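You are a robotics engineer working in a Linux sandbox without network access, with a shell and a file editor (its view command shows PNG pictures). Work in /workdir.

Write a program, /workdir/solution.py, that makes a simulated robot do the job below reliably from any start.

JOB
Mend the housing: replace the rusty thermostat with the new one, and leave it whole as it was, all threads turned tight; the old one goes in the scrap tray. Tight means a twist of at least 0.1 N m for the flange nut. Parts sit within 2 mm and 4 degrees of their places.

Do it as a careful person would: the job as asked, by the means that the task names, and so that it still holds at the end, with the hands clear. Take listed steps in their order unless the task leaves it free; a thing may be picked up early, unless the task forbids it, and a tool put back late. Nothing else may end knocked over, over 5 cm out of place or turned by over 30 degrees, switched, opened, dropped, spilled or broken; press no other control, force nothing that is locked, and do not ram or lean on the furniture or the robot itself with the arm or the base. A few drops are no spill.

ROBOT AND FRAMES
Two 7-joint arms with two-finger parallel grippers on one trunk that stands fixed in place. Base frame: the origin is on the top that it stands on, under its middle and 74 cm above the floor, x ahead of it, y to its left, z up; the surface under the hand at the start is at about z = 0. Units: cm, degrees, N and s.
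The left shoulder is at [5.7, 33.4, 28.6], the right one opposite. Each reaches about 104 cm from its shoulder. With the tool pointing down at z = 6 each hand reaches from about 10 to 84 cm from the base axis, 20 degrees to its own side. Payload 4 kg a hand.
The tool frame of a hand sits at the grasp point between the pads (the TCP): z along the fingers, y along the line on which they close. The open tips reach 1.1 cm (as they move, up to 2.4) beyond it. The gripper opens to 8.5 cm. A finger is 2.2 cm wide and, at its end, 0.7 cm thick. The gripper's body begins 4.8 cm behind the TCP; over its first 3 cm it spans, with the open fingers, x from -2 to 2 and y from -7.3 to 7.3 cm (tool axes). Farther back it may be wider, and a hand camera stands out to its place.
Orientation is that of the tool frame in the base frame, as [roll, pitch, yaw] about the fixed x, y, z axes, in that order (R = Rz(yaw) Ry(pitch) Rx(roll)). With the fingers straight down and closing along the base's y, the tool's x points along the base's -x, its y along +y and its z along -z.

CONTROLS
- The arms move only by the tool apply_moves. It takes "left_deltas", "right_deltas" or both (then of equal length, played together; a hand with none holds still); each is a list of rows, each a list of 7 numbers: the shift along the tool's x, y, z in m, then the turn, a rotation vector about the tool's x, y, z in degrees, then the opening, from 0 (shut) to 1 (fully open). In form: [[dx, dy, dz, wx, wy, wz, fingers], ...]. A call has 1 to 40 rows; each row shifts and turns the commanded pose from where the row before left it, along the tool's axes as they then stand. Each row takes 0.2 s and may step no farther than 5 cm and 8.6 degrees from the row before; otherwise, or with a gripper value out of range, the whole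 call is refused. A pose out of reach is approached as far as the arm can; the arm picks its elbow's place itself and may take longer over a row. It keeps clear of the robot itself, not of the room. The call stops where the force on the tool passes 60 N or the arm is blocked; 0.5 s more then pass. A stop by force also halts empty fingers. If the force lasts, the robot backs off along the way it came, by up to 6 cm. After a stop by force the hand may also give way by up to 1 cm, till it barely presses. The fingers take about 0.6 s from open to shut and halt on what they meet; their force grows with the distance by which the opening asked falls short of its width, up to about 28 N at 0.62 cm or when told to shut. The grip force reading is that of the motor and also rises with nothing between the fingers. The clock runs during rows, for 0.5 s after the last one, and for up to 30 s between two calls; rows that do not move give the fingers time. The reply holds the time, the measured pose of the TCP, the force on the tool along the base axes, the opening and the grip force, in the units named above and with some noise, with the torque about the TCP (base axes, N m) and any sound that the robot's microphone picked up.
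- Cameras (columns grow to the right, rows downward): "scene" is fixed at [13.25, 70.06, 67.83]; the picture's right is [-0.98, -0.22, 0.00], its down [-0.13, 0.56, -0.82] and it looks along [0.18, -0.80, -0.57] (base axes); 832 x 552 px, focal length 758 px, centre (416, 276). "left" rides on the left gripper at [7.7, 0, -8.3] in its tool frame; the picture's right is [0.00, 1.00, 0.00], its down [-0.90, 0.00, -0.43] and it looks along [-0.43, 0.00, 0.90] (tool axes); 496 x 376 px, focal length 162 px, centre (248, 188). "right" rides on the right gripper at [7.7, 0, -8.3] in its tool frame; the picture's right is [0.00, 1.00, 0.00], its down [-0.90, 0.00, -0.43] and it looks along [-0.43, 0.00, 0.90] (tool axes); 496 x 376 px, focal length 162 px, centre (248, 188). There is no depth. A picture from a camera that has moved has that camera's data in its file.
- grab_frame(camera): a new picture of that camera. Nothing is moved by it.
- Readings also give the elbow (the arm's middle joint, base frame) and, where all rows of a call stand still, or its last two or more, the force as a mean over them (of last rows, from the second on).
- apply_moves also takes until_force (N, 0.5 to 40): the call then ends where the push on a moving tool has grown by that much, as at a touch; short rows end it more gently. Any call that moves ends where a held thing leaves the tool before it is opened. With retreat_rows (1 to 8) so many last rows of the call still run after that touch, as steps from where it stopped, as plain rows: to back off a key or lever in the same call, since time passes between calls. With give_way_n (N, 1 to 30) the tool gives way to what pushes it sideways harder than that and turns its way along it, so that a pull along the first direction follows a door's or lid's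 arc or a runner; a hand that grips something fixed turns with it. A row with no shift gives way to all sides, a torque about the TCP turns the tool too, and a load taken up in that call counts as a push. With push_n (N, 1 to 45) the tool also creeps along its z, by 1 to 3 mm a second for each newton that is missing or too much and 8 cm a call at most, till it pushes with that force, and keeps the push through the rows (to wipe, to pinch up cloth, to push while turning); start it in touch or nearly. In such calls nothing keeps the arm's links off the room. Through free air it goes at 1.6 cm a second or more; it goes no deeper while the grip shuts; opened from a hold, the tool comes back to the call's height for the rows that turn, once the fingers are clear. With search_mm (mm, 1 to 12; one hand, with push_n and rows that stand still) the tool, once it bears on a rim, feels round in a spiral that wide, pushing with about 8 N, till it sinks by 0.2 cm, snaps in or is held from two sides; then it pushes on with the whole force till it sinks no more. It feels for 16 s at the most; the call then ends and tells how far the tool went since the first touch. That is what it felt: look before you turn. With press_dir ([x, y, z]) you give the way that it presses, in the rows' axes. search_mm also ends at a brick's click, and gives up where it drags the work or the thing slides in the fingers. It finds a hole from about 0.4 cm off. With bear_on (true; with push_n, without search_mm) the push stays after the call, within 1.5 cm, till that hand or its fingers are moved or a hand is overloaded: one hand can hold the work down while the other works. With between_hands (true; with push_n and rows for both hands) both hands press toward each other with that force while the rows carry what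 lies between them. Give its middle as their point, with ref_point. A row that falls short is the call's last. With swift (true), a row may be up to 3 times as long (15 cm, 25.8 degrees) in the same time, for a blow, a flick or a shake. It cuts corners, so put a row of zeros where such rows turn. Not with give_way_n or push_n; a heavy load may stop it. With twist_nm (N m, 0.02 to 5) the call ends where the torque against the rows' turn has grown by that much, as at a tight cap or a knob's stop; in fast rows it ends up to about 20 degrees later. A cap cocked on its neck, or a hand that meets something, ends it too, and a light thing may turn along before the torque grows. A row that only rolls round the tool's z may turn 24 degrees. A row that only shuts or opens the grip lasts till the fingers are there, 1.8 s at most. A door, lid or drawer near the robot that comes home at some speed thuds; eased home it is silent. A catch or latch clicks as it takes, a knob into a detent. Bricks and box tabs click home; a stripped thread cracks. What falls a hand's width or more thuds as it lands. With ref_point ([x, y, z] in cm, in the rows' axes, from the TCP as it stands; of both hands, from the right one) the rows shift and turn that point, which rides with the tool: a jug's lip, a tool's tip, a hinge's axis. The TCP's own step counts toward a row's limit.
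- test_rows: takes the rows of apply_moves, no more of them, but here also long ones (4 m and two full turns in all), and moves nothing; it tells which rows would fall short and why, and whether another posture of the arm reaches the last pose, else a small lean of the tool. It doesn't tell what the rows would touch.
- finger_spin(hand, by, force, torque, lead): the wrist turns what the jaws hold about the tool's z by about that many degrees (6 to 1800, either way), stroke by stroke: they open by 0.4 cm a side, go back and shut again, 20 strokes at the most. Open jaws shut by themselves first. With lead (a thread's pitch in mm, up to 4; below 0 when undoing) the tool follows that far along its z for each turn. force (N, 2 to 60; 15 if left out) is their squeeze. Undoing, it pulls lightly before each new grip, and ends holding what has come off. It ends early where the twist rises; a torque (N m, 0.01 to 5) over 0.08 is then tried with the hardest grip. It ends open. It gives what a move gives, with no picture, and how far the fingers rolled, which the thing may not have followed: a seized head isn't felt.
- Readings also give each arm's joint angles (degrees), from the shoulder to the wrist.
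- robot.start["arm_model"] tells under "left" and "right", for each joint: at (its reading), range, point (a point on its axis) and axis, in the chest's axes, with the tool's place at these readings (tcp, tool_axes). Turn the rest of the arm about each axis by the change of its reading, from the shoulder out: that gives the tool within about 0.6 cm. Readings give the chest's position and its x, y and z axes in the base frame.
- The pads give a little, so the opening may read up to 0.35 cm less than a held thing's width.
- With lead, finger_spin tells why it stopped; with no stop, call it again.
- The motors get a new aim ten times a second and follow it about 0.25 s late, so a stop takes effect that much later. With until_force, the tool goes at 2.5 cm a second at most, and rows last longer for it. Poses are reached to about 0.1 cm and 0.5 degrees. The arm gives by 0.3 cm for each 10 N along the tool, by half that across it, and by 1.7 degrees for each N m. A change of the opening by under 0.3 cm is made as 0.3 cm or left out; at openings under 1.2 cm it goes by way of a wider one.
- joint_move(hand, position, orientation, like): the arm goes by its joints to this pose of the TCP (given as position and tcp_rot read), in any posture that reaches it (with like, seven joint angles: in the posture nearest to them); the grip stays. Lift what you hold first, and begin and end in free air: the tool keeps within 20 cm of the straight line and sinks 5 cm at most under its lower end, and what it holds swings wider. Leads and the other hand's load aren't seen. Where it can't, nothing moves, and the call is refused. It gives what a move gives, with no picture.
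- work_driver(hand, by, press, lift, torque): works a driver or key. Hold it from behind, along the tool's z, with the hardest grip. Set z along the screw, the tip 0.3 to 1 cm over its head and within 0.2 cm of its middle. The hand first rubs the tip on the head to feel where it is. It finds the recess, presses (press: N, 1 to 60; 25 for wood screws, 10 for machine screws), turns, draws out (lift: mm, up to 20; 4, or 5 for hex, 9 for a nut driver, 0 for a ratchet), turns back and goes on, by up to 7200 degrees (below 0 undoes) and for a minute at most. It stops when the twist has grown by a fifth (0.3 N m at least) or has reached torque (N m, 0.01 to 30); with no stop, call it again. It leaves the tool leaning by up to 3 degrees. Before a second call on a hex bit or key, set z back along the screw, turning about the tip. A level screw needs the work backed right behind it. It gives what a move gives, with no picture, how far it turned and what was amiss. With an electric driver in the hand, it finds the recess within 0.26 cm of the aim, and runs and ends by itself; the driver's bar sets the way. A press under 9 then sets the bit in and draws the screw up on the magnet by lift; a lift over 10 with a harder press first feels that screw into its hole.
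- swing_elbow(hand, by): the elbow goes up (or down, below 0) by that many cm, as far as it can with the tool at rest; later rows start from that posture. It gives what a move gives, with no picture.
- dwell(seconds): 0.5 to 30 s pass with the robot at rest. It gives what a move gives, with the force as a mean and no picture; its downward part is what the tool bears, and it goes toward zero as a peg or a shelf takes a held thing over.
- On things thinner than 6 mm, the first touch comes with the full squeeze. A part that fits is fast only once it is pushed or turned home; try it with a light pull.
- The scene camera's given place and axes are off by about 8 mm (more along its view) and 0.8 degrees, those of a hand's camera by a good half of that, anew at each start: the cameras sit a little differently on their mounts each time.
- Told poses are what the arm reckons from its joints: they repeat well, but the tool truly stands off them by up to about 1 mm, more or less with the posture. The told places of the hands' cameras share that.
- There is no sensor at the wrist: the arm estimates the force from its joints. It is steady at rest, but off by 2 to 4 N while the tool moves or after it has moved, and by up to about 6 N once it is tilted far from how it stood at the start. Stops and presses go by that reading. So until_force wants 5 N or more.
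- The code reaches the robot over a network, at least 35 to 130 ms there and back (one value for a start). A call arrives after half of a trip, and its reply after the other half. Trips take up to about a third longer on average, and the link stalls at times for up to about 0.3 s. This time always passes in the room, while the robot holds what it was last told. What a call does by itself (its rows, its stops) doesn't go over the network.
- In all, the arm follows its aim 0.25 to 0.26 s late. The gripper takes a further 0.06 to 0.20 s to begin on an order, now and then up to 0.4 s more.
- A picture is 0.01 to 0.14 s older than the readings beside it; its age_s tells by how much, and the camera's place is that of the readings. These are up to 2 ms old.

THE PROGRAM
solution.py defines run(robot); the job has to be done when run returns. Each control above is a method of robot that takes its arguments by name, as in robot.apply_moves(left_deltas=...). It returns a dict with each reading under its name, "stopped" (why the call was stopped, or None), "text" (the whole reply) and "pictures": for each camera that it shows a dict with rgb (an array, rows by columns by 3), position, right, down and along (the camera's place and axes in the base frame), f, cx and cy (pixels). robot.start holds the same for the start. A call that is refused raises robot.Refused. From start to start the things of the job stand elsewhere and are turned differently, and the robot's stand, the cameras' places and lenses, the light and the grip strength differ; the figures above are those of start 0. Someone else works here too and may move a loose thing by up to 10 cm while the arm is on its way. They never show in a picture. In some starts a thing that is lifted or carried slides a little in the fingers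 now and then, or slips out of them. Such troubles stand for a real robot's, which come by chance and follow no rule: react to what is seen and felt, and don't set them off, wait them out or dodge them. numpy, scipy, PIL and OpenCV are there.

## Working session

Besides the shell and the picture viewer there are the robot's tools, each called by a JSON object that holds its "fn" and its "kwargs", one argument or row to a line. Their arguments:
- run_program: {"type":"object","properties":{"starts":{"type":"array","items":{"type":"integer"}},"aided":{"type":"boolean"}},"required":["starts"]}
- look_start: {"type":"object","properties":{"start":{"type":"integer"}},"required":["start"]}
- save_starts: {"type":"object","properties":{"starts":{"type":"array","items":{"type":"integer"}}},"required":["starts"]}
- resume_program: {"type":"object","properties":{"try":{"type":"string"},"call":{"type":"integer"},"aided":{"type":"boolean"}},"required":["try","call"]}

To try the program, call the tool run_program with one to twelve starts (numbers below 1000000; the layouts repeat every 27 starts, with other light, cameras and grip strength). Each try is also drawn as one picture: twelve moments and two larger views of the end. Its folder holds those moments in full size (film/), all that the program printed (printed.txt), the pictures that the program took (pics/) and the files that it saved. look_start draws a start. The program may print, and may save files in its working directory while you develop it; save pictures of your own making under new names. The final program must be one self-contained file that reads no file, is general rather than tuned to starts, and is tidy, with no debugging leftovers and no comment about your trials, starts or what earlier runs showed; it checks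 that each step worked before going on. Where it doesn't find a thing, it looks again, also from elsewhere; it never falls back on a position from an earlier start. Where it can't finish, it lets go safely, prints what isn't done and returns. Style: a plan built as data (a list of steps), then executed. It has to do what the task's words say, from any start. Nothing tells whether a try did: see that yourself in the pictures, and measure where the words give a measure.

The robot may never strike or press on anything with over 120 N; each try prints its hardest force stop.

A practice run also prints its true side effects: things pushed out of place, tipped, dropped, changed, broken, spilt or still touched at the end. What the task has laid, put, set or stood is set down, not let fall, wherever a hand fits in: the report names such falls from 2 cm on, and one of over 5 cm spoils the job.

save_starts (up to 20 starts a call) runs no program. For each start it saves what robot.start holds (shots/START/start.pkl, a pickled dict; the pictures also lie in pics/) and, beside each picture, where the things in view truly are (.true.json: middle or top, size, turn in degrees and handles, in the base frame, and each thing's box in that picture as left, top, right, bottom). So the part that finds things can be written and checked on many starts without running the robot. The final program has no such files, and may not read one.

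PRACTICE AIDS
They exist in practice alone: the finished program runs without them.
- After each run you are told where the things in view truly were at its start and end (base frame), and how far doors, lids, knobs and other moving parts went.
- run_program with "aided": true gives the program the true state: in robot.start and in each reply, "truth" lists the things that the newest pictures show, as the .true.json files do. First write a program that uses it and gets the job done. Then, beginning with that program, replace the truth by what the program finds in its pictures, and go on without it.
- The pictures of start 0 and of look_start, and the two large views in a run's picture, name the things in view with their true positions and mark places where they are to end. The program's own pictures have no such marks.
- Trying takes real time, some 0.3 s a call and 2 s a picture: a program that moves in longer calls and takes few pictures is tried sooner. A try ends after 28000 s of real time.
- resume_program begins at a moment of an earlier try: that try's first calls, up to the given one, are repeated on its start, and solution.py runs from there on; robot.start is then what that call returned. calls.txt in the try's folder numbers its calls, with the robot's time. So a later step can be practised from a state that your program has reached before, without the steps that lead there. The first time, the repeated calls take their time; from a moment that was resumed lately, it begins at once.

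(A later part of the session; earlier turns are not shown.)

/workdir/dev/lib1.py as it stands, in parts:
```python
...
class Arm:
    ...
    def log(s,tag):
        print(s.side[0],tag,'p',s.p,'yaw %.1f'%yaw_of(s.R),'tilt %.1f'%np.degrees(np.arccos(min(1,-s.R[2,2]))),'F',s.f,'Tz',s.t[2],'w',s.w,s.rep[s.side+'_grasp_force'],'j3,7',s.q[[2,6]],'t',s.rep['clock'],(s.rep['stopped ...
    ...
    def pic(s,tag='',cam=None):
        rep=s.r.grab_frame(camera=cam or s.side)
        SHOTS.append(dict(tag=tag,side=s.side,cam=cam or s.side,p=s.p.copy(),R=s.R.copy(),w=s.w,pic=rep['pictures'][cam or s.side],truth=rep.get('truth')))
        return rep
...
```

View /workdir/dev/s1.png

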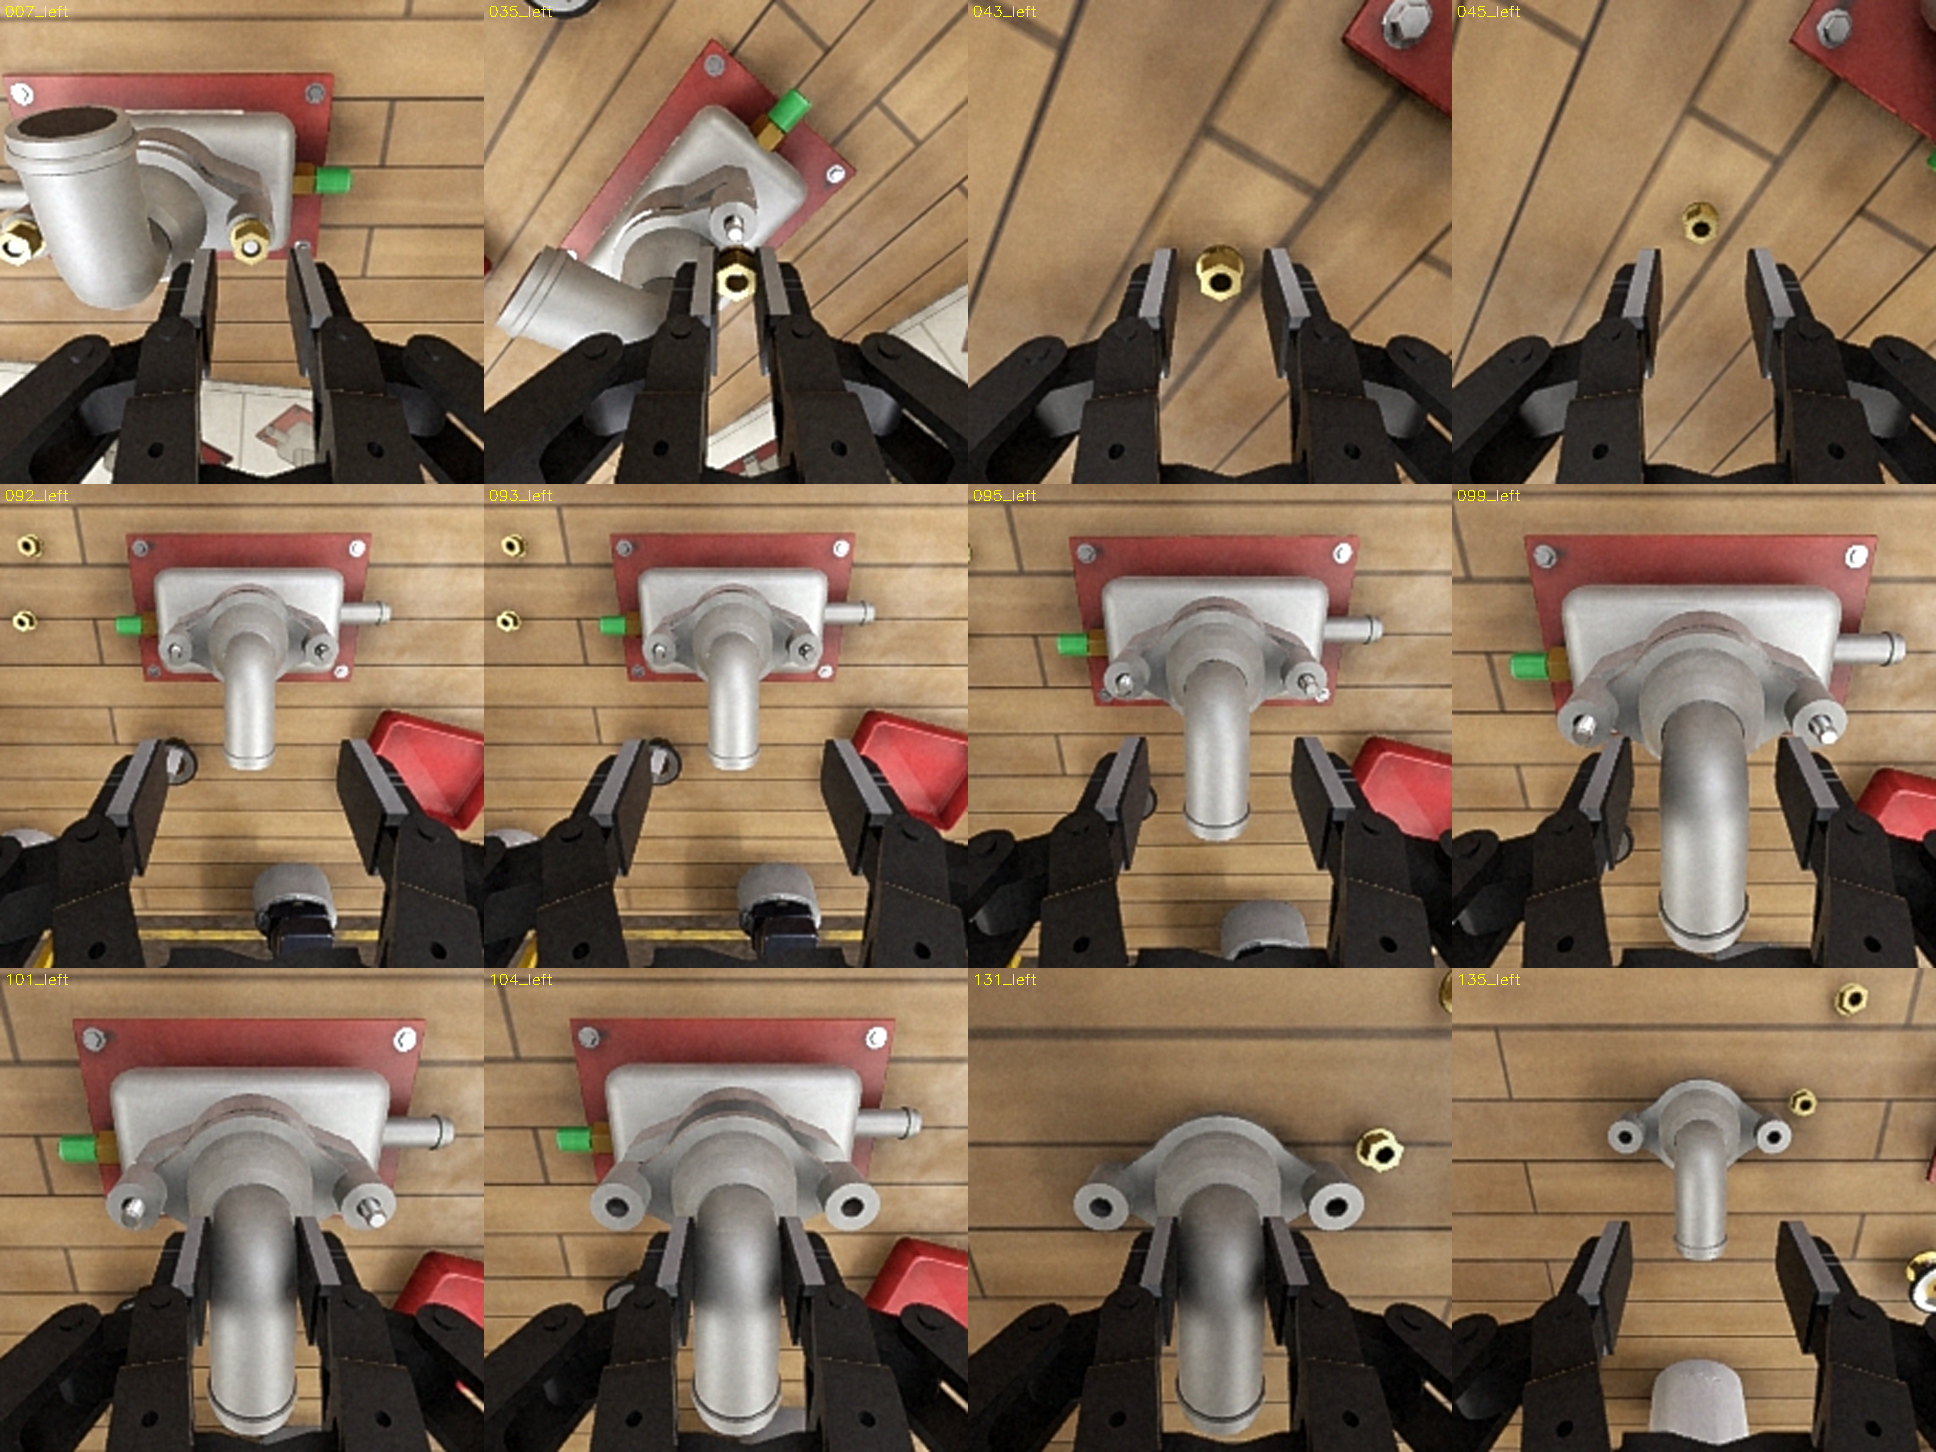

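View /workdir/dev/s2.png

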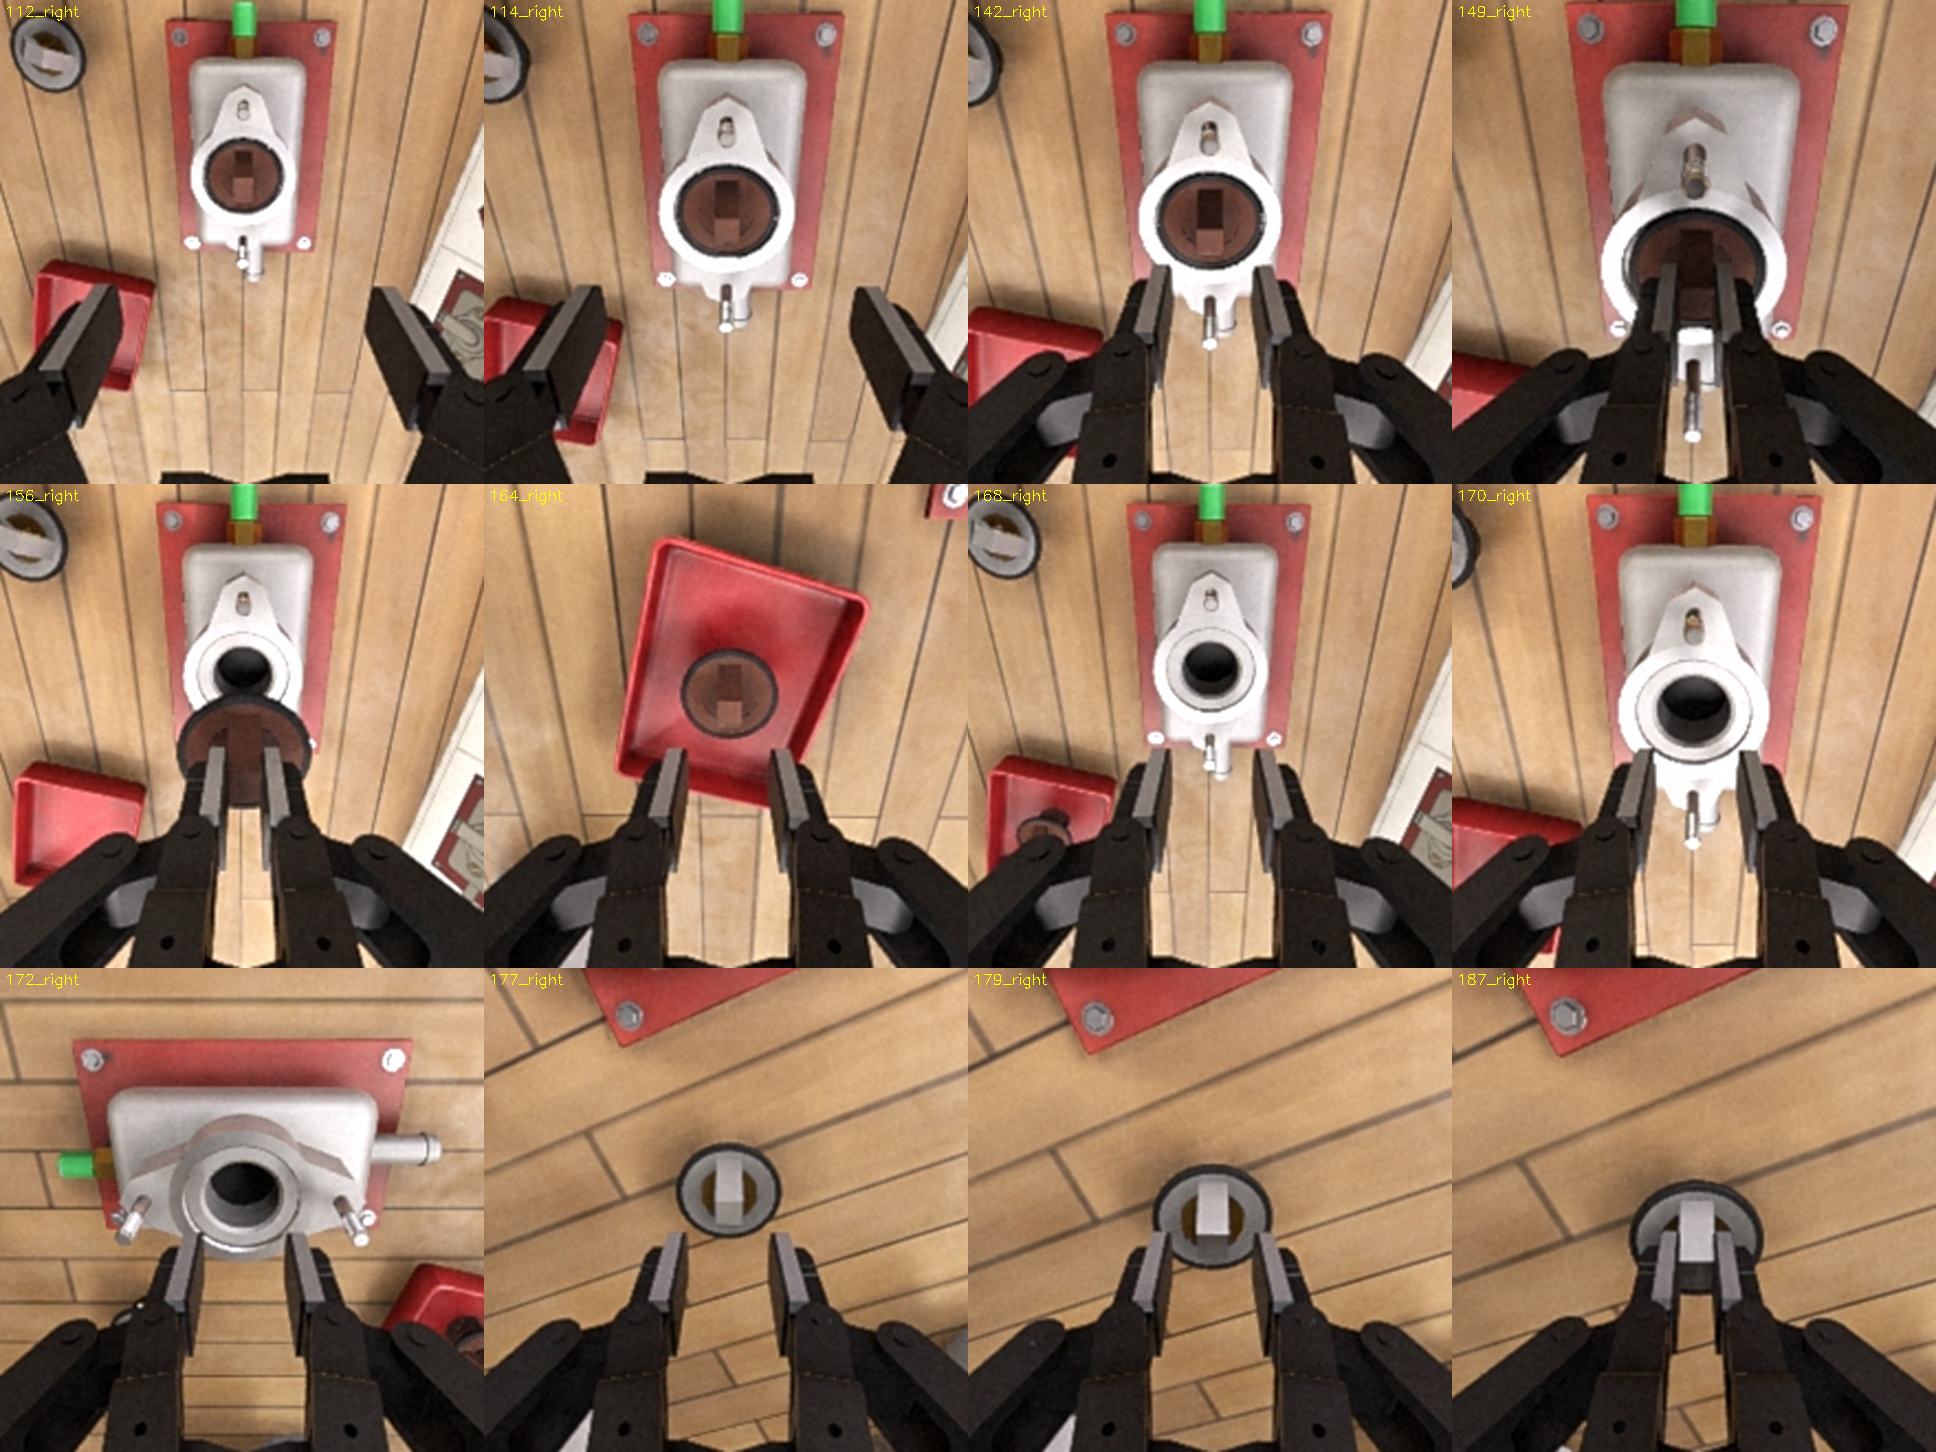

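```bash
cd /workdir && python3 - <<'E'
import pickle,numpy as np
np.set_printoptions(precision=3,suppress=True,linewidth=200)
st=pickle.load(open('shots/0/start.pkl','rb'))
print([k for k in st])
for s in ('left','right'):
    for k,v in st['arm_model'][s].items(): print(s,k,v)
print(st['text'])
for n in (1,5,9,18):
    st=pickle.load(open(f'shots/{n}/start.pkl','rb')); print(n,st['chest position'],st['chest axes'],st['arm_model']['left']['point'][:2],st['arm_model']['right']['point'][:2],st['left_position'],st['right_position'])
E
for s in 3 9 16 21; do tail -4 runs/014_start$s/printed.txt | cut -c1-200;  grep -B2 -A1 -m1 Traceback runs/014_start$s/printed.txt | cut -c1-200; done; tail -12 runs/014_start9/calls.txt | cut -c1-250
```

```text
['stopped', 'text', 'clock', 'left_position', 'left_tcp_rot', 'left_force', 'left_wrist_torque', 'left_gripper_width', 'left_grasp_force', 'left_joint angles', 'left_elbow', 'right_position', 'right_tcp_rot', 'right_force', 'right_wrist_torque', 'right_gripper_width', 'right_grasp_force', 'right_joint angles', 'right_elbow', 'chest position', 'chest axes', 'pictures', 'arm_model']
left at [-38.21, 20.25, -61.24, 81.96, 17.62, 88.02, 157.9]
left range [[-175.0, 175.0], [-126.0, 126.0], [-175.0, 175.0], [2.0, 145.0], [-175.0, 175.0], [-117.0, 117.0], [-175.0, 175.0]]
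left point [[6.0, 33.0, -12.83], [5.67, 33.42, 0.0], [10.99, 38.43, 19.74], [16.49, 42.37, 39.67], [35.57, 33.97, 39.16], [45.38, 29.98, 38.81], [45.38, 29.94, 22.06]]
left axis [[0.0, 0.0, -1.0], [-0.6186, 0.7857, 0.0], [0.2719, 0.2141, 0.9382], [0.3486, 0.8868, -0.3034], [0.9262, -0.3756, -0.0337], [0.3758, 0.9267, -0.0008], [0.0005, -0.0011, -1.0]]
left slides [False, False, False, False, False, False, False]
left tcp [45.39, 29.93, 7.86]
left tool_axes [[-1.0, -0.0005, -0.0005], [-0.0005, 1.0, -0.0011], [0.0005, -0.0011, -1.0]]
right at [-10.32, 18.97, -49.15, 82.26, 14.25, 85.15, 141.61]
right range [[-175.0, 175.0], [-126.0, 126.0], [-175.0, 175.0], [2.0, 145.0], [-175.0, 175.0], [-117.0, 117.0], [-175.0, 175.0]]
right point [[6.0, -33.0, -12.83], [5.9, -33.53, 0.0], [12.52, -35.38, 19.9], [18.87, -36.11, 39.95], [34.76, -22.7, 38.37], [43.02, -16.13, 37.49], [43.02, -16.09, 20.75]]
right axis [[0.0, 0.0, 1.0], [0.1791, 0.9838, 0.0], [-0.3198, 0.0582, -0.9457], [-0.5866, 0.7716, 0.2459], [-0.7804, -0.6198, 0.0833], [-0.6219, 0.7831, 0.0006], [-0.0007, -0.0013, 1.0]]
right slides [False, False, False, False, False, False, False]
right tcp [43.03, -16.07, 6.54]
right tool_axes [[-1.0, -0.0011, -0.0007], [-0.0011, 1.0, 0.0013], [0.0007, 0.0013, -1.0]]
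clock: 0.0
left_position: [45.4, 29.94, 36.42]
left_tcp_rot: [-179.9, 0.0, -180.0]
left_force: [0.1, -0.1, 0.3]
left_wrist_torque: [0.02, 0.12, -0.01]
left_gripper_width: 8.52
left_grasp_force: 0.1
left_joint angles: [-38.2, 20.2, -61.2, 82.0, 17.6, 88.0, 157.9]
left_elbow: [16.51, 42.4, 68.29]
right_position: [43.02, -16.07, 35.12]
right_tcp_rot: [179.9, 0.0, -179.9]
right_force: [-0.5, 0.3, 0.1]
right_wrist_torque: [-0.04, -0.02, 0.03]
right_gripper_width: 8.52
right_grasp_force: 0.1
right_joint angles: [-10.3, 19.0, -49.2, 82.3, 14.3, 85.1, 141.6]
right_elbow: [18.9, -36.11, 68.49]
chest position: [-0.0, -0.0, 28.56]
chest axes: [[1.0, 0.0, 0.0], [0.0, 1.0, 0.0], [0.0, 0.0, 1.0]]
1 [-0.0, -0.0, 28.58] [[1.0, -0.0002, 0.0], [0.0002, 1.0, 0.0], [0.0, 0.0, 1.0]] [[6.0, 33.0, -12.83], [6.13, 33.52, 0.0]] [[6.0, -33.0, -12.83], [6.4, -33.36, 0.0]] [48.46, 43.24, 33.96] [37.58, 1.9, 31.12]
5 [-0.01, -0.02, 28.57] [[1.0, 0.0, 0.0], [0.0, 1.0, 0.0], [0.0, 0.0, 1.0]] [[6.0, 33.0, -12.83], [6.0, 33.54, 0.0]] [[6.0, -33.0, -12.83], [6.34, -33.42, 0.0]] [48.04, 54.26, 33.32] [37.53, -3.52, 31.11]
9 [0.01, 0.0, 28.58] [[1.0, -0.0002, 0.0], [0.0002, 1.0, 0.0], [0.0, 0.0, 1.0]] [[6.0, 33.0, -12.83], [6.54, 33.02, 0.0]] [[6.0, -33.0, -12.83], [6.41, -33.35, 0.0]] [33.06, 31.96, 41.18] [37.57, 1.67, 34.89]
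18 [0.01, 0.0, 28.58] [[1.0, -0.0002, 0.0], [0.0002, 1.0, 0.0], [0.0, 0.0, 1.0]] [[6.0, 33.0, -12.83], [5.82, 33.51, 0.0]] [[6.0, -33.0, -12.83], [6.39, -33.37, 0.0]] [40.52, 59.58, 36.41] [45.3, 7.79, 31.09]
  File "solution.py", line 54, in go
    elif np.linalg.norm(s.p-p)>0.8: raise RuntimeError('short')
                                    ^^^^^^^^^^^^^^^^^^^^^^^^^^^
RuntimeError: short
{'name': 'new thermostat', 'centre': [13.8, 24.1, 2.3], 'size': [5.4, 5.4, 4.6], 'yaw': 107.0, 'tilt': 0, 'foot_top_z': [0.0, 4.6]}
r go [13.8 24.1 22. ] p [16.31 24.18 28.16] yaw -138.8 tilt 0.1 F [ 0.2  0.7 -0.6] Tz -0.11 w 2.95 0.1 j3,7 [-29.5 -49.6] t 84.2 
Traceback (most recent call last):
  File "solution.py", line 54, in go
    elif np.linalg.norm(s.p-p)>0.8: raise RuntimeError('short')
                                    ^^^^^^^^^^^^^^^^^^^^^^^^^^^
RuntimeError: short
r go [36. 16. 32.] p [36.03 15.41 31.72] yaw -177.3 tilt 1.4 F [0.9 2.7 0.5] Tz 0.02 w 8.52 0.0 j3,7 [ 34.1 -42.9] t 85.1 
r go [ 30. -52.  34.] p [ 33.18 -52.85  31.93] yaw -177.3 tilt 1.4 F [-1.2  0.3 -1.5] Tz 0.26 w 8.52 0.0 j3,7 [95.4 22.6] t 90.2 
Traceback (most recent call last):
  File "solution.py", line 54, in go
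    elif np.linalg.norm(s.p-p)>0.8: raise RuntimeError('short')
                                    ^^^^^^^^^^^^^^^^^^^^^^^^^^^
RuntimeError: short
r go [36. 16. 32.] p [36.03 15.36 31.78] yaw -177.3 tilt 1.6 F [ 1.1  0.9 -0.1] Tz 0.04 w 8.51 0.0 j3,7 [ 33.7 -42.9] t 79.3 
r go [ 30. -52.  34.] p [ 33.17 -52.9   31.91] yaw -177.3 tilt 1.7 F [ 0.   1.4 -0.2] Tz 0.12 w 8.51 0.1 j3,7 [96.1 22.7] t 83.5 
Traceback (most recent call last):
  File "solution.py", line 54, in go
    elif np.linalg.norm(s.p-p)>0.8: raise RuntimeError('short')
                                    ^^^^^^^^^^^^^^^^^^^^^^^^^^^
RuntimeError: short
r go [32. 16. 21.] p [32.19 15.49 20.93] yaw -176.7 tilt 18.4 F [ 0.2 -1.7 -1.4] Tz 0.01 w 8.53 0.0 j3,7 [  9.8 -72.7] t 74.2 
r go [36.  7. 20.] p [36.69  6.8  19.6 ] yaw -176.5 tilt 1.9 F [-2.6 -0.3  0.6] Tz -0.01 w 8.53 0.1 j3,7 [  1.8 -46.5] t 75.6 
Traceback (most recent call last):
46 72.8 s grab_frame
47 75.7 s apply_moves
48 75.8 s grab_frame
49 78.8 s apply_moves
50 79.0 s grab_frame
51 80.3 s apply_moves
52 80.5 s grab_frame
53 82.8 s apply_moves
54 83.0 s grab_frame
55 85.1 s apply_moves
56 85.2 s grab_frame
57 90.2 s apply_moves
```

```bash
cd /workdir && head -32 runs/014_start9/printed.txt | cut -c1-170; head -3 runs/014_start3/printed.txt | cut -c1-170; grep -B4 Traceback runs/014_start3/printed.txt | cut -c1-170
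```

```text
r go [37.57 -1.33 36.  ] p [37.57 -1.37 35.96] yaw -0.0 tilt 0.1 F [ 0.3  0.7 -1. ] Tz 0.02 w 8.52 0.1 j3,7 [  4.  136.4] t 0.8 
l go [33.06 34.96 36.  ] p [33.   34.91 36.01] yaw 0.0 tilt 0.1 F [-1.3 -1.7 -0.1] Tz 0.05 w 8.52 0.0 j3,7 [ 60.4 151.6] t 1.8 
r JM p [ 34.01 -24.95  33.96] yaw -180.0 tilt 0.2 F [ 1.1  1.2 -1. ] Tz 0.05 w 8.52 0.1 j3,7 [  7.1 -16.2] t 10.2 
l JM p [33.95 30.02 34.02] yaw -179.9 tilt 0.1 F [-1.4  0.4 -0.9] Tz 0.15 w 8.52 0.1 j3,7 [ 5.5 -6.5] t 18.9 
r go [ 30. -52.  34.] p [ 30.07 -51.88  33.98] yaw -180.0 tilt 0.2 F [0.6 1.8 0.7] Tz 0.06 w 8.52 0.1 j3,7 [38.5 37.5] t 21.9 
l go [36. 16. 30.] p [35.98 15.93 29.95] yaw -179.9 tilt 0.3 F [-2.1 -0.3 -0.9] Tz -0.03 w 8.52 0.0 j3,7 [-12.6 -31.6] t 23.3 
l go [36. 16. 20.] p [35.98 16.03 19.95] yaw -179.9 tilt 0.1 F [-0.5 -1.1  0.6] Tz -0.05 w 8.52 0.0 j3,7 [-12.3 -33.4] t 24.6 
l go [36. 16. 20.] p [36.   15.97 20.04] yaw -125.0 tilt 0.1 F [-1.4 -0.5 -0.6] Tz -0.04 w 8.52 0.1 j3,7 [ -3.  -85.3] t 26.7 
l go [36. 16. 20.] p [36.01 15.95 19.94] yaw 139.9 tilt 0.2 F [-2.3  0.1 -0.1] Tz -0.05 w 8.52 0.0 j3,7 [-18.9   4.4] t 29.9 
l go [36. 16. 20.] p [36.   16.03 20.  ] yaw 89.7 tilt 0.1 F [-1.8 -0.4 -0.3] Tz 0.18 w 8.52 0.1 j3,7 [-28.3  51.4] t 32.0 
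l go [36. 16. 20.] p [35.99 16.01 20.  ] yaw 44.8 tilt 0.1 F [-1.4 -0.2 -0.9] Tz 0.08 w 8.52 0.0 j3,7 [-37.7  92.5] t 34.0 
l go [36. 12. 21.] p [35.97 11.98 20.99] yaw 90.0 tilt 22.1 F [-1.6 -0.3  0.7] Tz -0.16 w 8.52 0.1 j3,7 [-23.9  26.6] t 36.5 
l go [36. 20. 21.] p [35.94 20.03 20.99] yaw 89.9 tilt 18.0 F [ 0.  -0.6 -1.7] Tz 0.12 w 8.52 0.1 j3,7 [-44.6  86.9] t 38.4 
l go [32. 16. 21.] p [31.96 15.97 20.95] yaw 180.0 tilt 18.1 F [-1.6 -0.1 -0.9] Tz 0.16 w 8.52 0.0 j3,7 [-83.3 -22. ] t 41.7 
l go [36. 25. 20.] p [36.   24.99 20.  ] yaw -180.0 tilt 0.2 F [-2.  -0.8 -0.4] Tz 0.05 w 8.52 0.0 j3,7 [-103.8   18.9] t 43.4 
l go [36.  7. 20.] p [35.92  6.96 20.  ] yaw -180.0 tilt 0.1 F [-1.2  0.2 -1. ] Tz 0.03 w 8.52 0.1 j3,7 [-109.1   -2.6] t 45.2 
l go [36. 16. 32.] p [35.96 16.02 32.01] yaw 180.0 tilt 0.3 F [-0.9  0.1 -0.7] Tz -0.03 w 8.52 0.2 j3,7 [-96.6  -3.1] t 46.8 
l go [30. 52. 34.] p [30.09 51.93 34.05] yaw 179.9 tilt 0.1 F [-0.7 -0.5  0.4] Tz -0.04 w 8.52 0.2 j3,7 [-40.1  38.3] t 50.1 
l go [30. 52. 34.] p [29.97 52.05 34.03] yaw 180.0 tilt 0.1 F [-0.7 -0.5  0.4] Tz 0.01 w 8.52 0.0 j3,7 [-39.9  38.6] t 51.7 
r go [36. 16. 30.] p [35.99 16.21 30.01] yaw -180.0 tilt 0.2 F [ 0.7  1.1 -0.7] Tz 0.14 w 8.52 0.0 j3,7 [ -8.2 -61.5] t 56.1 
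r go [36. 16. 20.] p [36.02 16.11 20.09] yaw -180.0 tilt 0.1 F [ 0.1 -0.5 -0.5] Tz 0.14 w 8.52 0.1 j3,7 [ -7.9 -62.2] t 58.1 
r go [36. 16. 20.] p [35.95 15.96 19.97] yaw 125.1 tilt 0.2 F [0.2 1.4 0.1] Tz 0.0 w 8.52 0.0 j3,7 [   5.5 -110.9] t 61.2 
r go [36. 16. 20.] p [35.95 15.99 20.01] yaw -139.8 tilt 0.1 F [-0.2  0.5 -0.6] Tz 0.12 w 8.52 0.0 j3,7 [-16.7 -26. ] t 64.4 
r go [36. 16. 20.] p [35.96 15.99 20.01] yaw -90.0 tilt 0.1 F [ 1.1  1.3 -0.9] Tz 0.18 w 8.52 0.0 j3,7 [-27.9  18.5] t 66.5 
r go [36. 16. 20.] p [35.88 16.   20.13] yaw -44.9 tilt 0.1 F [0.7 1.8 0.7] Tz 0.11 w 8.52 0.1 j3,7 [-39.6  58.1] t 69.2 
r go [36. 20. 21.] p [35.89 19.61 20.99] yaw -87.3 tilt 20.5 F [ 1.1  0.5 -2.3] Tz 0.07 w 8.52 0.1 j3,7 [10.9 32.6] t 72.7 
r go [36. 12. 21.] p [36.2  11.69 20.68] yaw -87.6 tilt 19.4 F [-0.5  0.9 -1.3] Tz 0.08 w 8.52 0.1 j3,7 [ 1.2 56.2] t 75.7 
r go [32. 16. 21.] p [32.07 15.46 20.72] yaw -177.7 tilt 18.4 F [-0.6  0.4 -0.7] Tz -0.05 w 8.52 0.2 j3,7 [ 42.7 -54.6] t 78.8 
r go [36.  7. 20.] p [36.47  6.68 19.5 ] yaw -177.3 tilt 2.0 F [-1.1  1.2 -1.1] Tz 0.14 w 8.52 0.0 j3,7 [ 34.9 -30.9] t 80.3 
r go [36. 25. 20.] p [35.65 24.69 20.07] yaw -177.3 tilt 1.4 F [ 0.2  1.9 -0.3] Tz 0.1 w 8.52 0.0 j3,7 [ 30.8 -48.5] t 82.8 
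r go [36. 16. 32.] p [36.03 15.41 31.72] yaw -177.3 tilt 1.4 F [0.9 2.7 0.5] Tz 0.02 w 8.52 0.0 j3,7 [ 34.1 -42.9] t 85.1 
r go [ 30. -52.  34.] p [ 33.18 -52.85  31.93] yaw -177.3 tilt 1.4 F [-1.2  0.3 -1.5] Tz 0.26 w 8.52 0.0 j3,7 [95.4 22.6] t 90.2 
r go [ 36.13 -13.45  36.  ] p [ 36.16 -13.52  36.  ] yaw -0.0 tilt 0.0 F [-0.7  1.3 -0.4] Tz -0.06 w 8.51 0.0 j3,7 [-21.5 144.3] t 1.0 
l go [30.73 24.64 36.  ] p [30.71 24.7  35.94] yaw -0.0 tilt 0.1 F [ 0.1 -0.7 -1.2] Tz -0.09 w 8.51 0.0 j3,7 [  7.6 160.3] t 2.1 
r JM p [ 34.05 -25.03  34.  ] yaw -180.0 tilt 0.0 F [ 0.5  0.3 -0.4] Tz 0.04 w 8.51 0.1 j3,7 [ -7.5 -15.2] t 10.8 
r go [36.  6. 32.] p [36.    6.11 31.93] yaw 180.0 tilt 0.1 F [ 0.1  0.8 -2.6] Tz 0.01 w 8.51 0.0 j3,7 [-21. -60.] t 80.4 
r go [17.8 24.1 32. ] p [17.79 24.21 31.96] yaw 180.0 tilt 0.4 F [ 1.1  0.1 -1. ] Tz 0.1 w 8.51 0.1 j3,7 [-21.6 -85.6] t 82.3 
{'name': 'new thermostat', 'centre': [13.8, 24.1, 2.3], 'size': [5.4, 5.4, 4.6], 'yaw': 107.0, 'tilt': 0, 'foot_top_z': [0.0, 4.6]}
r go [13.8 24.1 22. ] p [16.31 24.18 28.16] yaw -138.8 tilt 0.1 F [ 0.2  0.7 -0.6] Tz -0.11 w 2.95 0.1 j3,7 [-29.5 -49.6] t 84.2 
Traceback (most recent call last):
```

View /workdir/runs/014_start9/film.png

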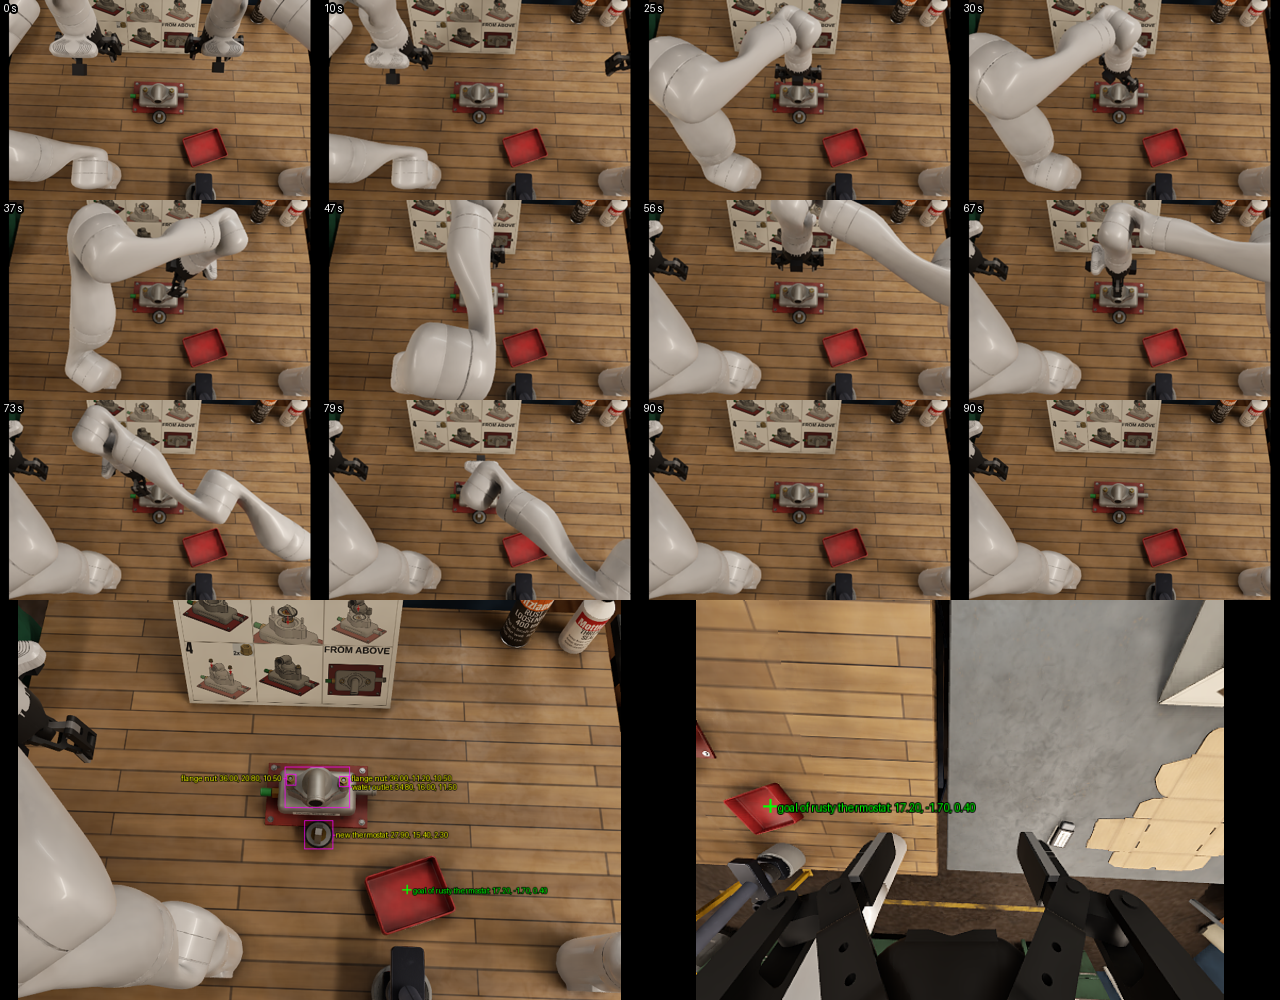

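```bash
mkdir -p /workdir/dev/out && cd /workdir && cat > dev/v0.py <<'E'
import pickle,numpy as np,cv2
from scipy.spatial.transform import Rotation as Rot
from scipy.optimize import least_squares
np.set_printoptions(precision=3,suppress=True,linewidth=200)
def load(n): return pickle.load(open(f'/workdir/runs/014_start{n}/shots.pkl','rb'))
STARTS=[1,2,3,6,7,9,10,13,16,18,21,26]
class View:
    def __init__(s,pic,mount=None):
        s.rgb=np.asarray(pic['rgb']).astype(np.float32)
        s.C0=np.array(pic['position'],float)
        s.A0=Rot.from_matrix(np.array([pic['right'],pic['down'],pic['along']]).T).as_matrix()
        s.f=pic['f']; s.c=np.array([pic['cx'],pic['cy']])-0.5
        s.set(np.zeros(6) if mount is None else mount)
    def set(s,m):
        s.C=s.C0+s.A0@m[:3]; s.A=s.A0@Rot.from_rotvec(m[3:],degrees=True).as_matrix()
    def proj(s,P):
        q=(P-s.C)@s.A
        return q[...,:2]/np.maximum(q[...,2:],1e-3)*s.f+s.c
    def back(s,uv,z=0.0):
        d=np.concatenate([(uv-s.c)/s.f,np.ones(uv.shape[:-1]+(1,))],-1)@s.A.T
        return s.C+d*((z-s.C[2])/d[...,2:])
    def rect(s,img,G):
        uv=s.proj(G).astype(np.float32)
        return cv2.remap(img,uv[...,0],uv[...,1],cv2.INTER_LINEAR,borderValue=0)
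def grid(c,half,step,z=0.0):
    a=np.arange(-half,half+step/2,step)
    X,Y=np.meshgrid(c[0]-a,c[1]-a,indexing='ij')
    return np.dstack([X,Y,np.full_like(X,z)])
def housing(S):
    for s in S:
        n=[t['centre'] for t in s['truth'] or [] if t['name']=='flange nut']
        if len(n)==2: return np.mean(n,0)*[1,1,0]
E
python3 - <<'E'
import sys; sys.path.insert(0,'dev')
from v0 import *
tiles=[]
for n in STARTS:
    S=load(n); h=housing(S)
    for side in ('left','right'):
        cal=[s for s in S if s['tag']=='cal' and s['side']==side]
        v=View(cal[1]['pic'])
        rgb=cv2.GaussianBlur(v.rgb,(0,0),0.8)+8
        L=np.log(rgb); u=L[...,0]-L[...,1]; w=L[...,1]-L[...,2]
        def at(P):
            x,y=v.proj(np.array(P,float)).round().astype(int); return rgb[y,x].round()-8,round(float(u[y,x]),2),round(float(w[y,x]),2)
        print(n,side,'med',np.median(v.rgb[:250].reshape(-1,3),0),np.round([np.median(u[:250]),np.median(w[:250])],2),'plate',at(h+[4.8,0,.4]),'grey',at(h+[2.5,4,4.5]),'nut',at(h+[0.3,4.3,11]))
        if side=='left' and n in (1,2,7,13,16,26):
            tiles.append(np.hstack([v.rgb[40:280,88:408,::-1],np.dstack([np.clip(u*200+50,0,255)]*3)[40:280,88:408],np.dstack([np.clip(w*200+50,0,255)]*3)[40:280,88:408]]))
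cv2.imwrite('dev/s1.png',np.hstack([np.vstack(tiles[:3]),np.vstack(tiles[3:])]).astype(np.uint8))
E
```

```text
1 left med [144. 112.  80.] [0.22 0.29] plate (array([82., 34., 26.], dtype=float32), 0.76, 0.21) grey (array([147., 139., 129.], dtype=float32), 0.05, 0.07) nut (array([70., 54., 21.], dtype=float32), 0.24, 0.74)
1 right med [149. 108.  72.] [0.29 0.34] plate (array([98., 36., 27.], dtype=float32), 0.88, 0.22) grey (array([150., 133., 117.], dtype=float32), 0.11, 0.12) nut (array([95., 71., 39.], dtype=float32), 0.27, 0.51)
2 left med [187. 142.  96.] [0.26 0.37] plate (array([141.,  63.,  51.], dtype=float32), 0.75, 0.18) grey (array([196., 180., 157.], dtype=float32), 0.08, 0.13) nut (array([161., 125.,  66.], dtype=float32), 0.24, 0.59)
2 right med [155. 117.  78.] [0.26 0.37] plate (array([109.,  82.,  68.], dtype=float32), 0.26, 0.17) grey (array([144., 130., 111.], dtype=float32), 0.1, 0.14) nut (array([99., 78., 57.], dtype=float32), 0.22, 0.28)
3 left med [136. 102.  70.] [0.26 0.33] plate (array([80., 31., 25.], dtype=float32), 0.83, 0.16) grey (array([139., 131., 120.], dtype=float32), 0.06, 0.08) nut (array([96., 75., 36.], dtype=float32), 0.22, 0.65)
3 right med [150. 109.  74.] [0.29 0.34] plate (array([121., 102.,  88.], dtype=float32), 0.15, 0.14) grey (array([120., 102.,  90.], dtype=float32), 0.15, 0.12) nut (array([115.,  69.,  51.], dtype=float32), 0.47, 0.26)
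6 left med [173. 127.  83.] [0.28 0.38] plate (array([93., 34., 24.], dtype=float32), 0.87, 0.27) grey (array([174., 156., 133.], dtype=float32), 0.1, 0.15) nut (array([95., 70., 29.], dtype=float32), 0.29, 0.73)
6 right med [162. 121.  84.] [0.27 0.33] plate (array([86., 40., 31.], dtype=float32), 0.66, 0.2) grey (array([132., 117., 104.], dtype=float32), 0.12, 0.11) nut (array([72., 55., 32.], dtype=float32), 0.24, 0.45)
7 left med [159. 129.  91.] [0.2  0.33] plate (array([98., 42., 35.], dtype=float32), 0.75, 0.15) grey (array([164., 162., 149.], dtype=float32), 0.01, 0.08) nut (array([123., 113.,  93.], dtype=float32), 0.08, 0.18)
7 right med [168. 132.  92.] [0.22 0.33] plate (array([89., 46., 37.], dtype=float32), 0.58, 0.18) grey (array([154., 147., 134.], dtype=float32), 0.04, 0.09) nut (array([80., 63., 31.], dtype=float32), 0.2, 0.59)
9 left med [162. 123.  83.] [0.26 0.36] plate (array([101.,  43.,  35.], dtype=float32), 0.77, 0.17) grey (array([152., 141., 127.], dtype=float32), 0.07, 0.1) nut (array([101.,  77.,  37.], dtype=float32), 0.24, 0.64)
9 right med [135. 105.  72.] [0.24 0.33] plate (array([83., 36., 31.], dtype=float32), 0.73, 0.13) grey (array([116., 111., 104.], dtype=float32), 0.04, 0.06) nut (array([73., 55., 22.], dtype=float32), 0.25, 0.72)
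10 left med [131. 100.  71.] [0.25 0.32] plate (array([83., 33., 29.], dtype=float32), 0.8, 0.11) grey (array([141., 133., 126.], dtype=float32), 0.05, 0.05) nut (array([98., 79., 46.], dtype=float32), 0.2, 0.49)
10 right med [159. 120.  87.] [0.27 0.29] plate (array([110.,  46.,  42.], dtype=float32), 0.78, 0.09) grey (array([166., 156., 150.], dtype=float32), 0.06, 0.04) nut (array([120.,  96.,  58.], dtype=float32), 0.21, 0.45)
13 left med [179. 123.  82.] [0.35 0.37] plate (array([104.,  39.,  30.], dtype=float32), 0.87, 0.2) grey (array([172., 146., 129.], dtype=float32), 0.16, 0.12) nut (array([98., 75., 54.], dtype=float32), 0.25, 0.28)
13 right med [159. 116.  78.] [0.29 0.36] plate (array([97., 39., 32.], dtype=float32), 0.82, 0.16) grey (array([151., 135., 120.], dtype=float32), 0.11, 0.11) nut (array([84., 62., 28.], dtype=float32), 0.28, 0.66)
16 left med [149. 115.  82.] [0.24 0.31] plate (array([105.,  43.,  37.], dtype=float32), 0.79, 0.12) grey (array([153., 146., 137.], dtype=float32), 0.04, 0.06) nut (array([93., 70., 34.], dtype=float32), 0.26, 0.61)
16 right med [150. 111.  79.] [0.28 0.31] plate (array([100.,  39.,  33.], dtype=float32), 0.83, 0.14) grey (array([147., 134., 123.], dtype=float32), 0.09, 0.08) nut (array([103.,  84.,  57.], dtype=float32), 0.19, 0.34)
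18 left med [158. 120.  82.] [0.25 0.35] plate (array([96., 38., 31.], dtype=float32), 0.81, 0.18) grey (array([163., 151., 133.], dtype=float32), 0.08, 0.12) nut (array([104.,  80.,  41.], dtype=float32), 0.23, 0.59)
18 right med [137. 104.  69.] [0.25 0.37] plate (array([75., 26., 19.], dtype=float32), 0.88, 0.24) grey (array([117., 107.,  91.], dtype=float32), 0.09, 0.15) nut (array([66., 48., 18.], dtype=float32), 0.28, 0.76)
21 left med [149. 109.  72.] [0.29 0.39] plate (array([96., 39., 32.], dtype=float32), 0.79, 0.17) grey (array([146., 135., 116.], dtype=float32), 0.08, 0.14) nut (array([78., 60., 31.], dtype=float32), 0.24, 0.56)
21 right med [134. 101.  68.] [0.25 0.36] plate (array([89., 39., 32.], dtype=float32), 0.74, 0.15) grey (array([119., 113., 101.], dtype=float32), 0.05, 0.11) nut (array([78., 64., 41.], dtype=float32), 0.18, 0.39)
26 left med [158. 120.  88.] [0.24 0.3 ] plate (array([83., 31., 23.], dtype=float32), 0.86, 0.22) grey (array([153., 140., 124.], dtype=float32), 0.08, 0.11) nut (array([111.,  85.,  47.], dtype=float32), 0.24, 0.53)
26 right med [155. 121.  91.] [0.21 0.28] plate (array([97., 39., 31.], dtype=float32), 0.81, 0.18) grey (array([140., 131., 117.], dtype=float32), 0.06, 0.11) nut (array([79., 59., 29.], dtype=float32), 0.26, 0.59)
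```

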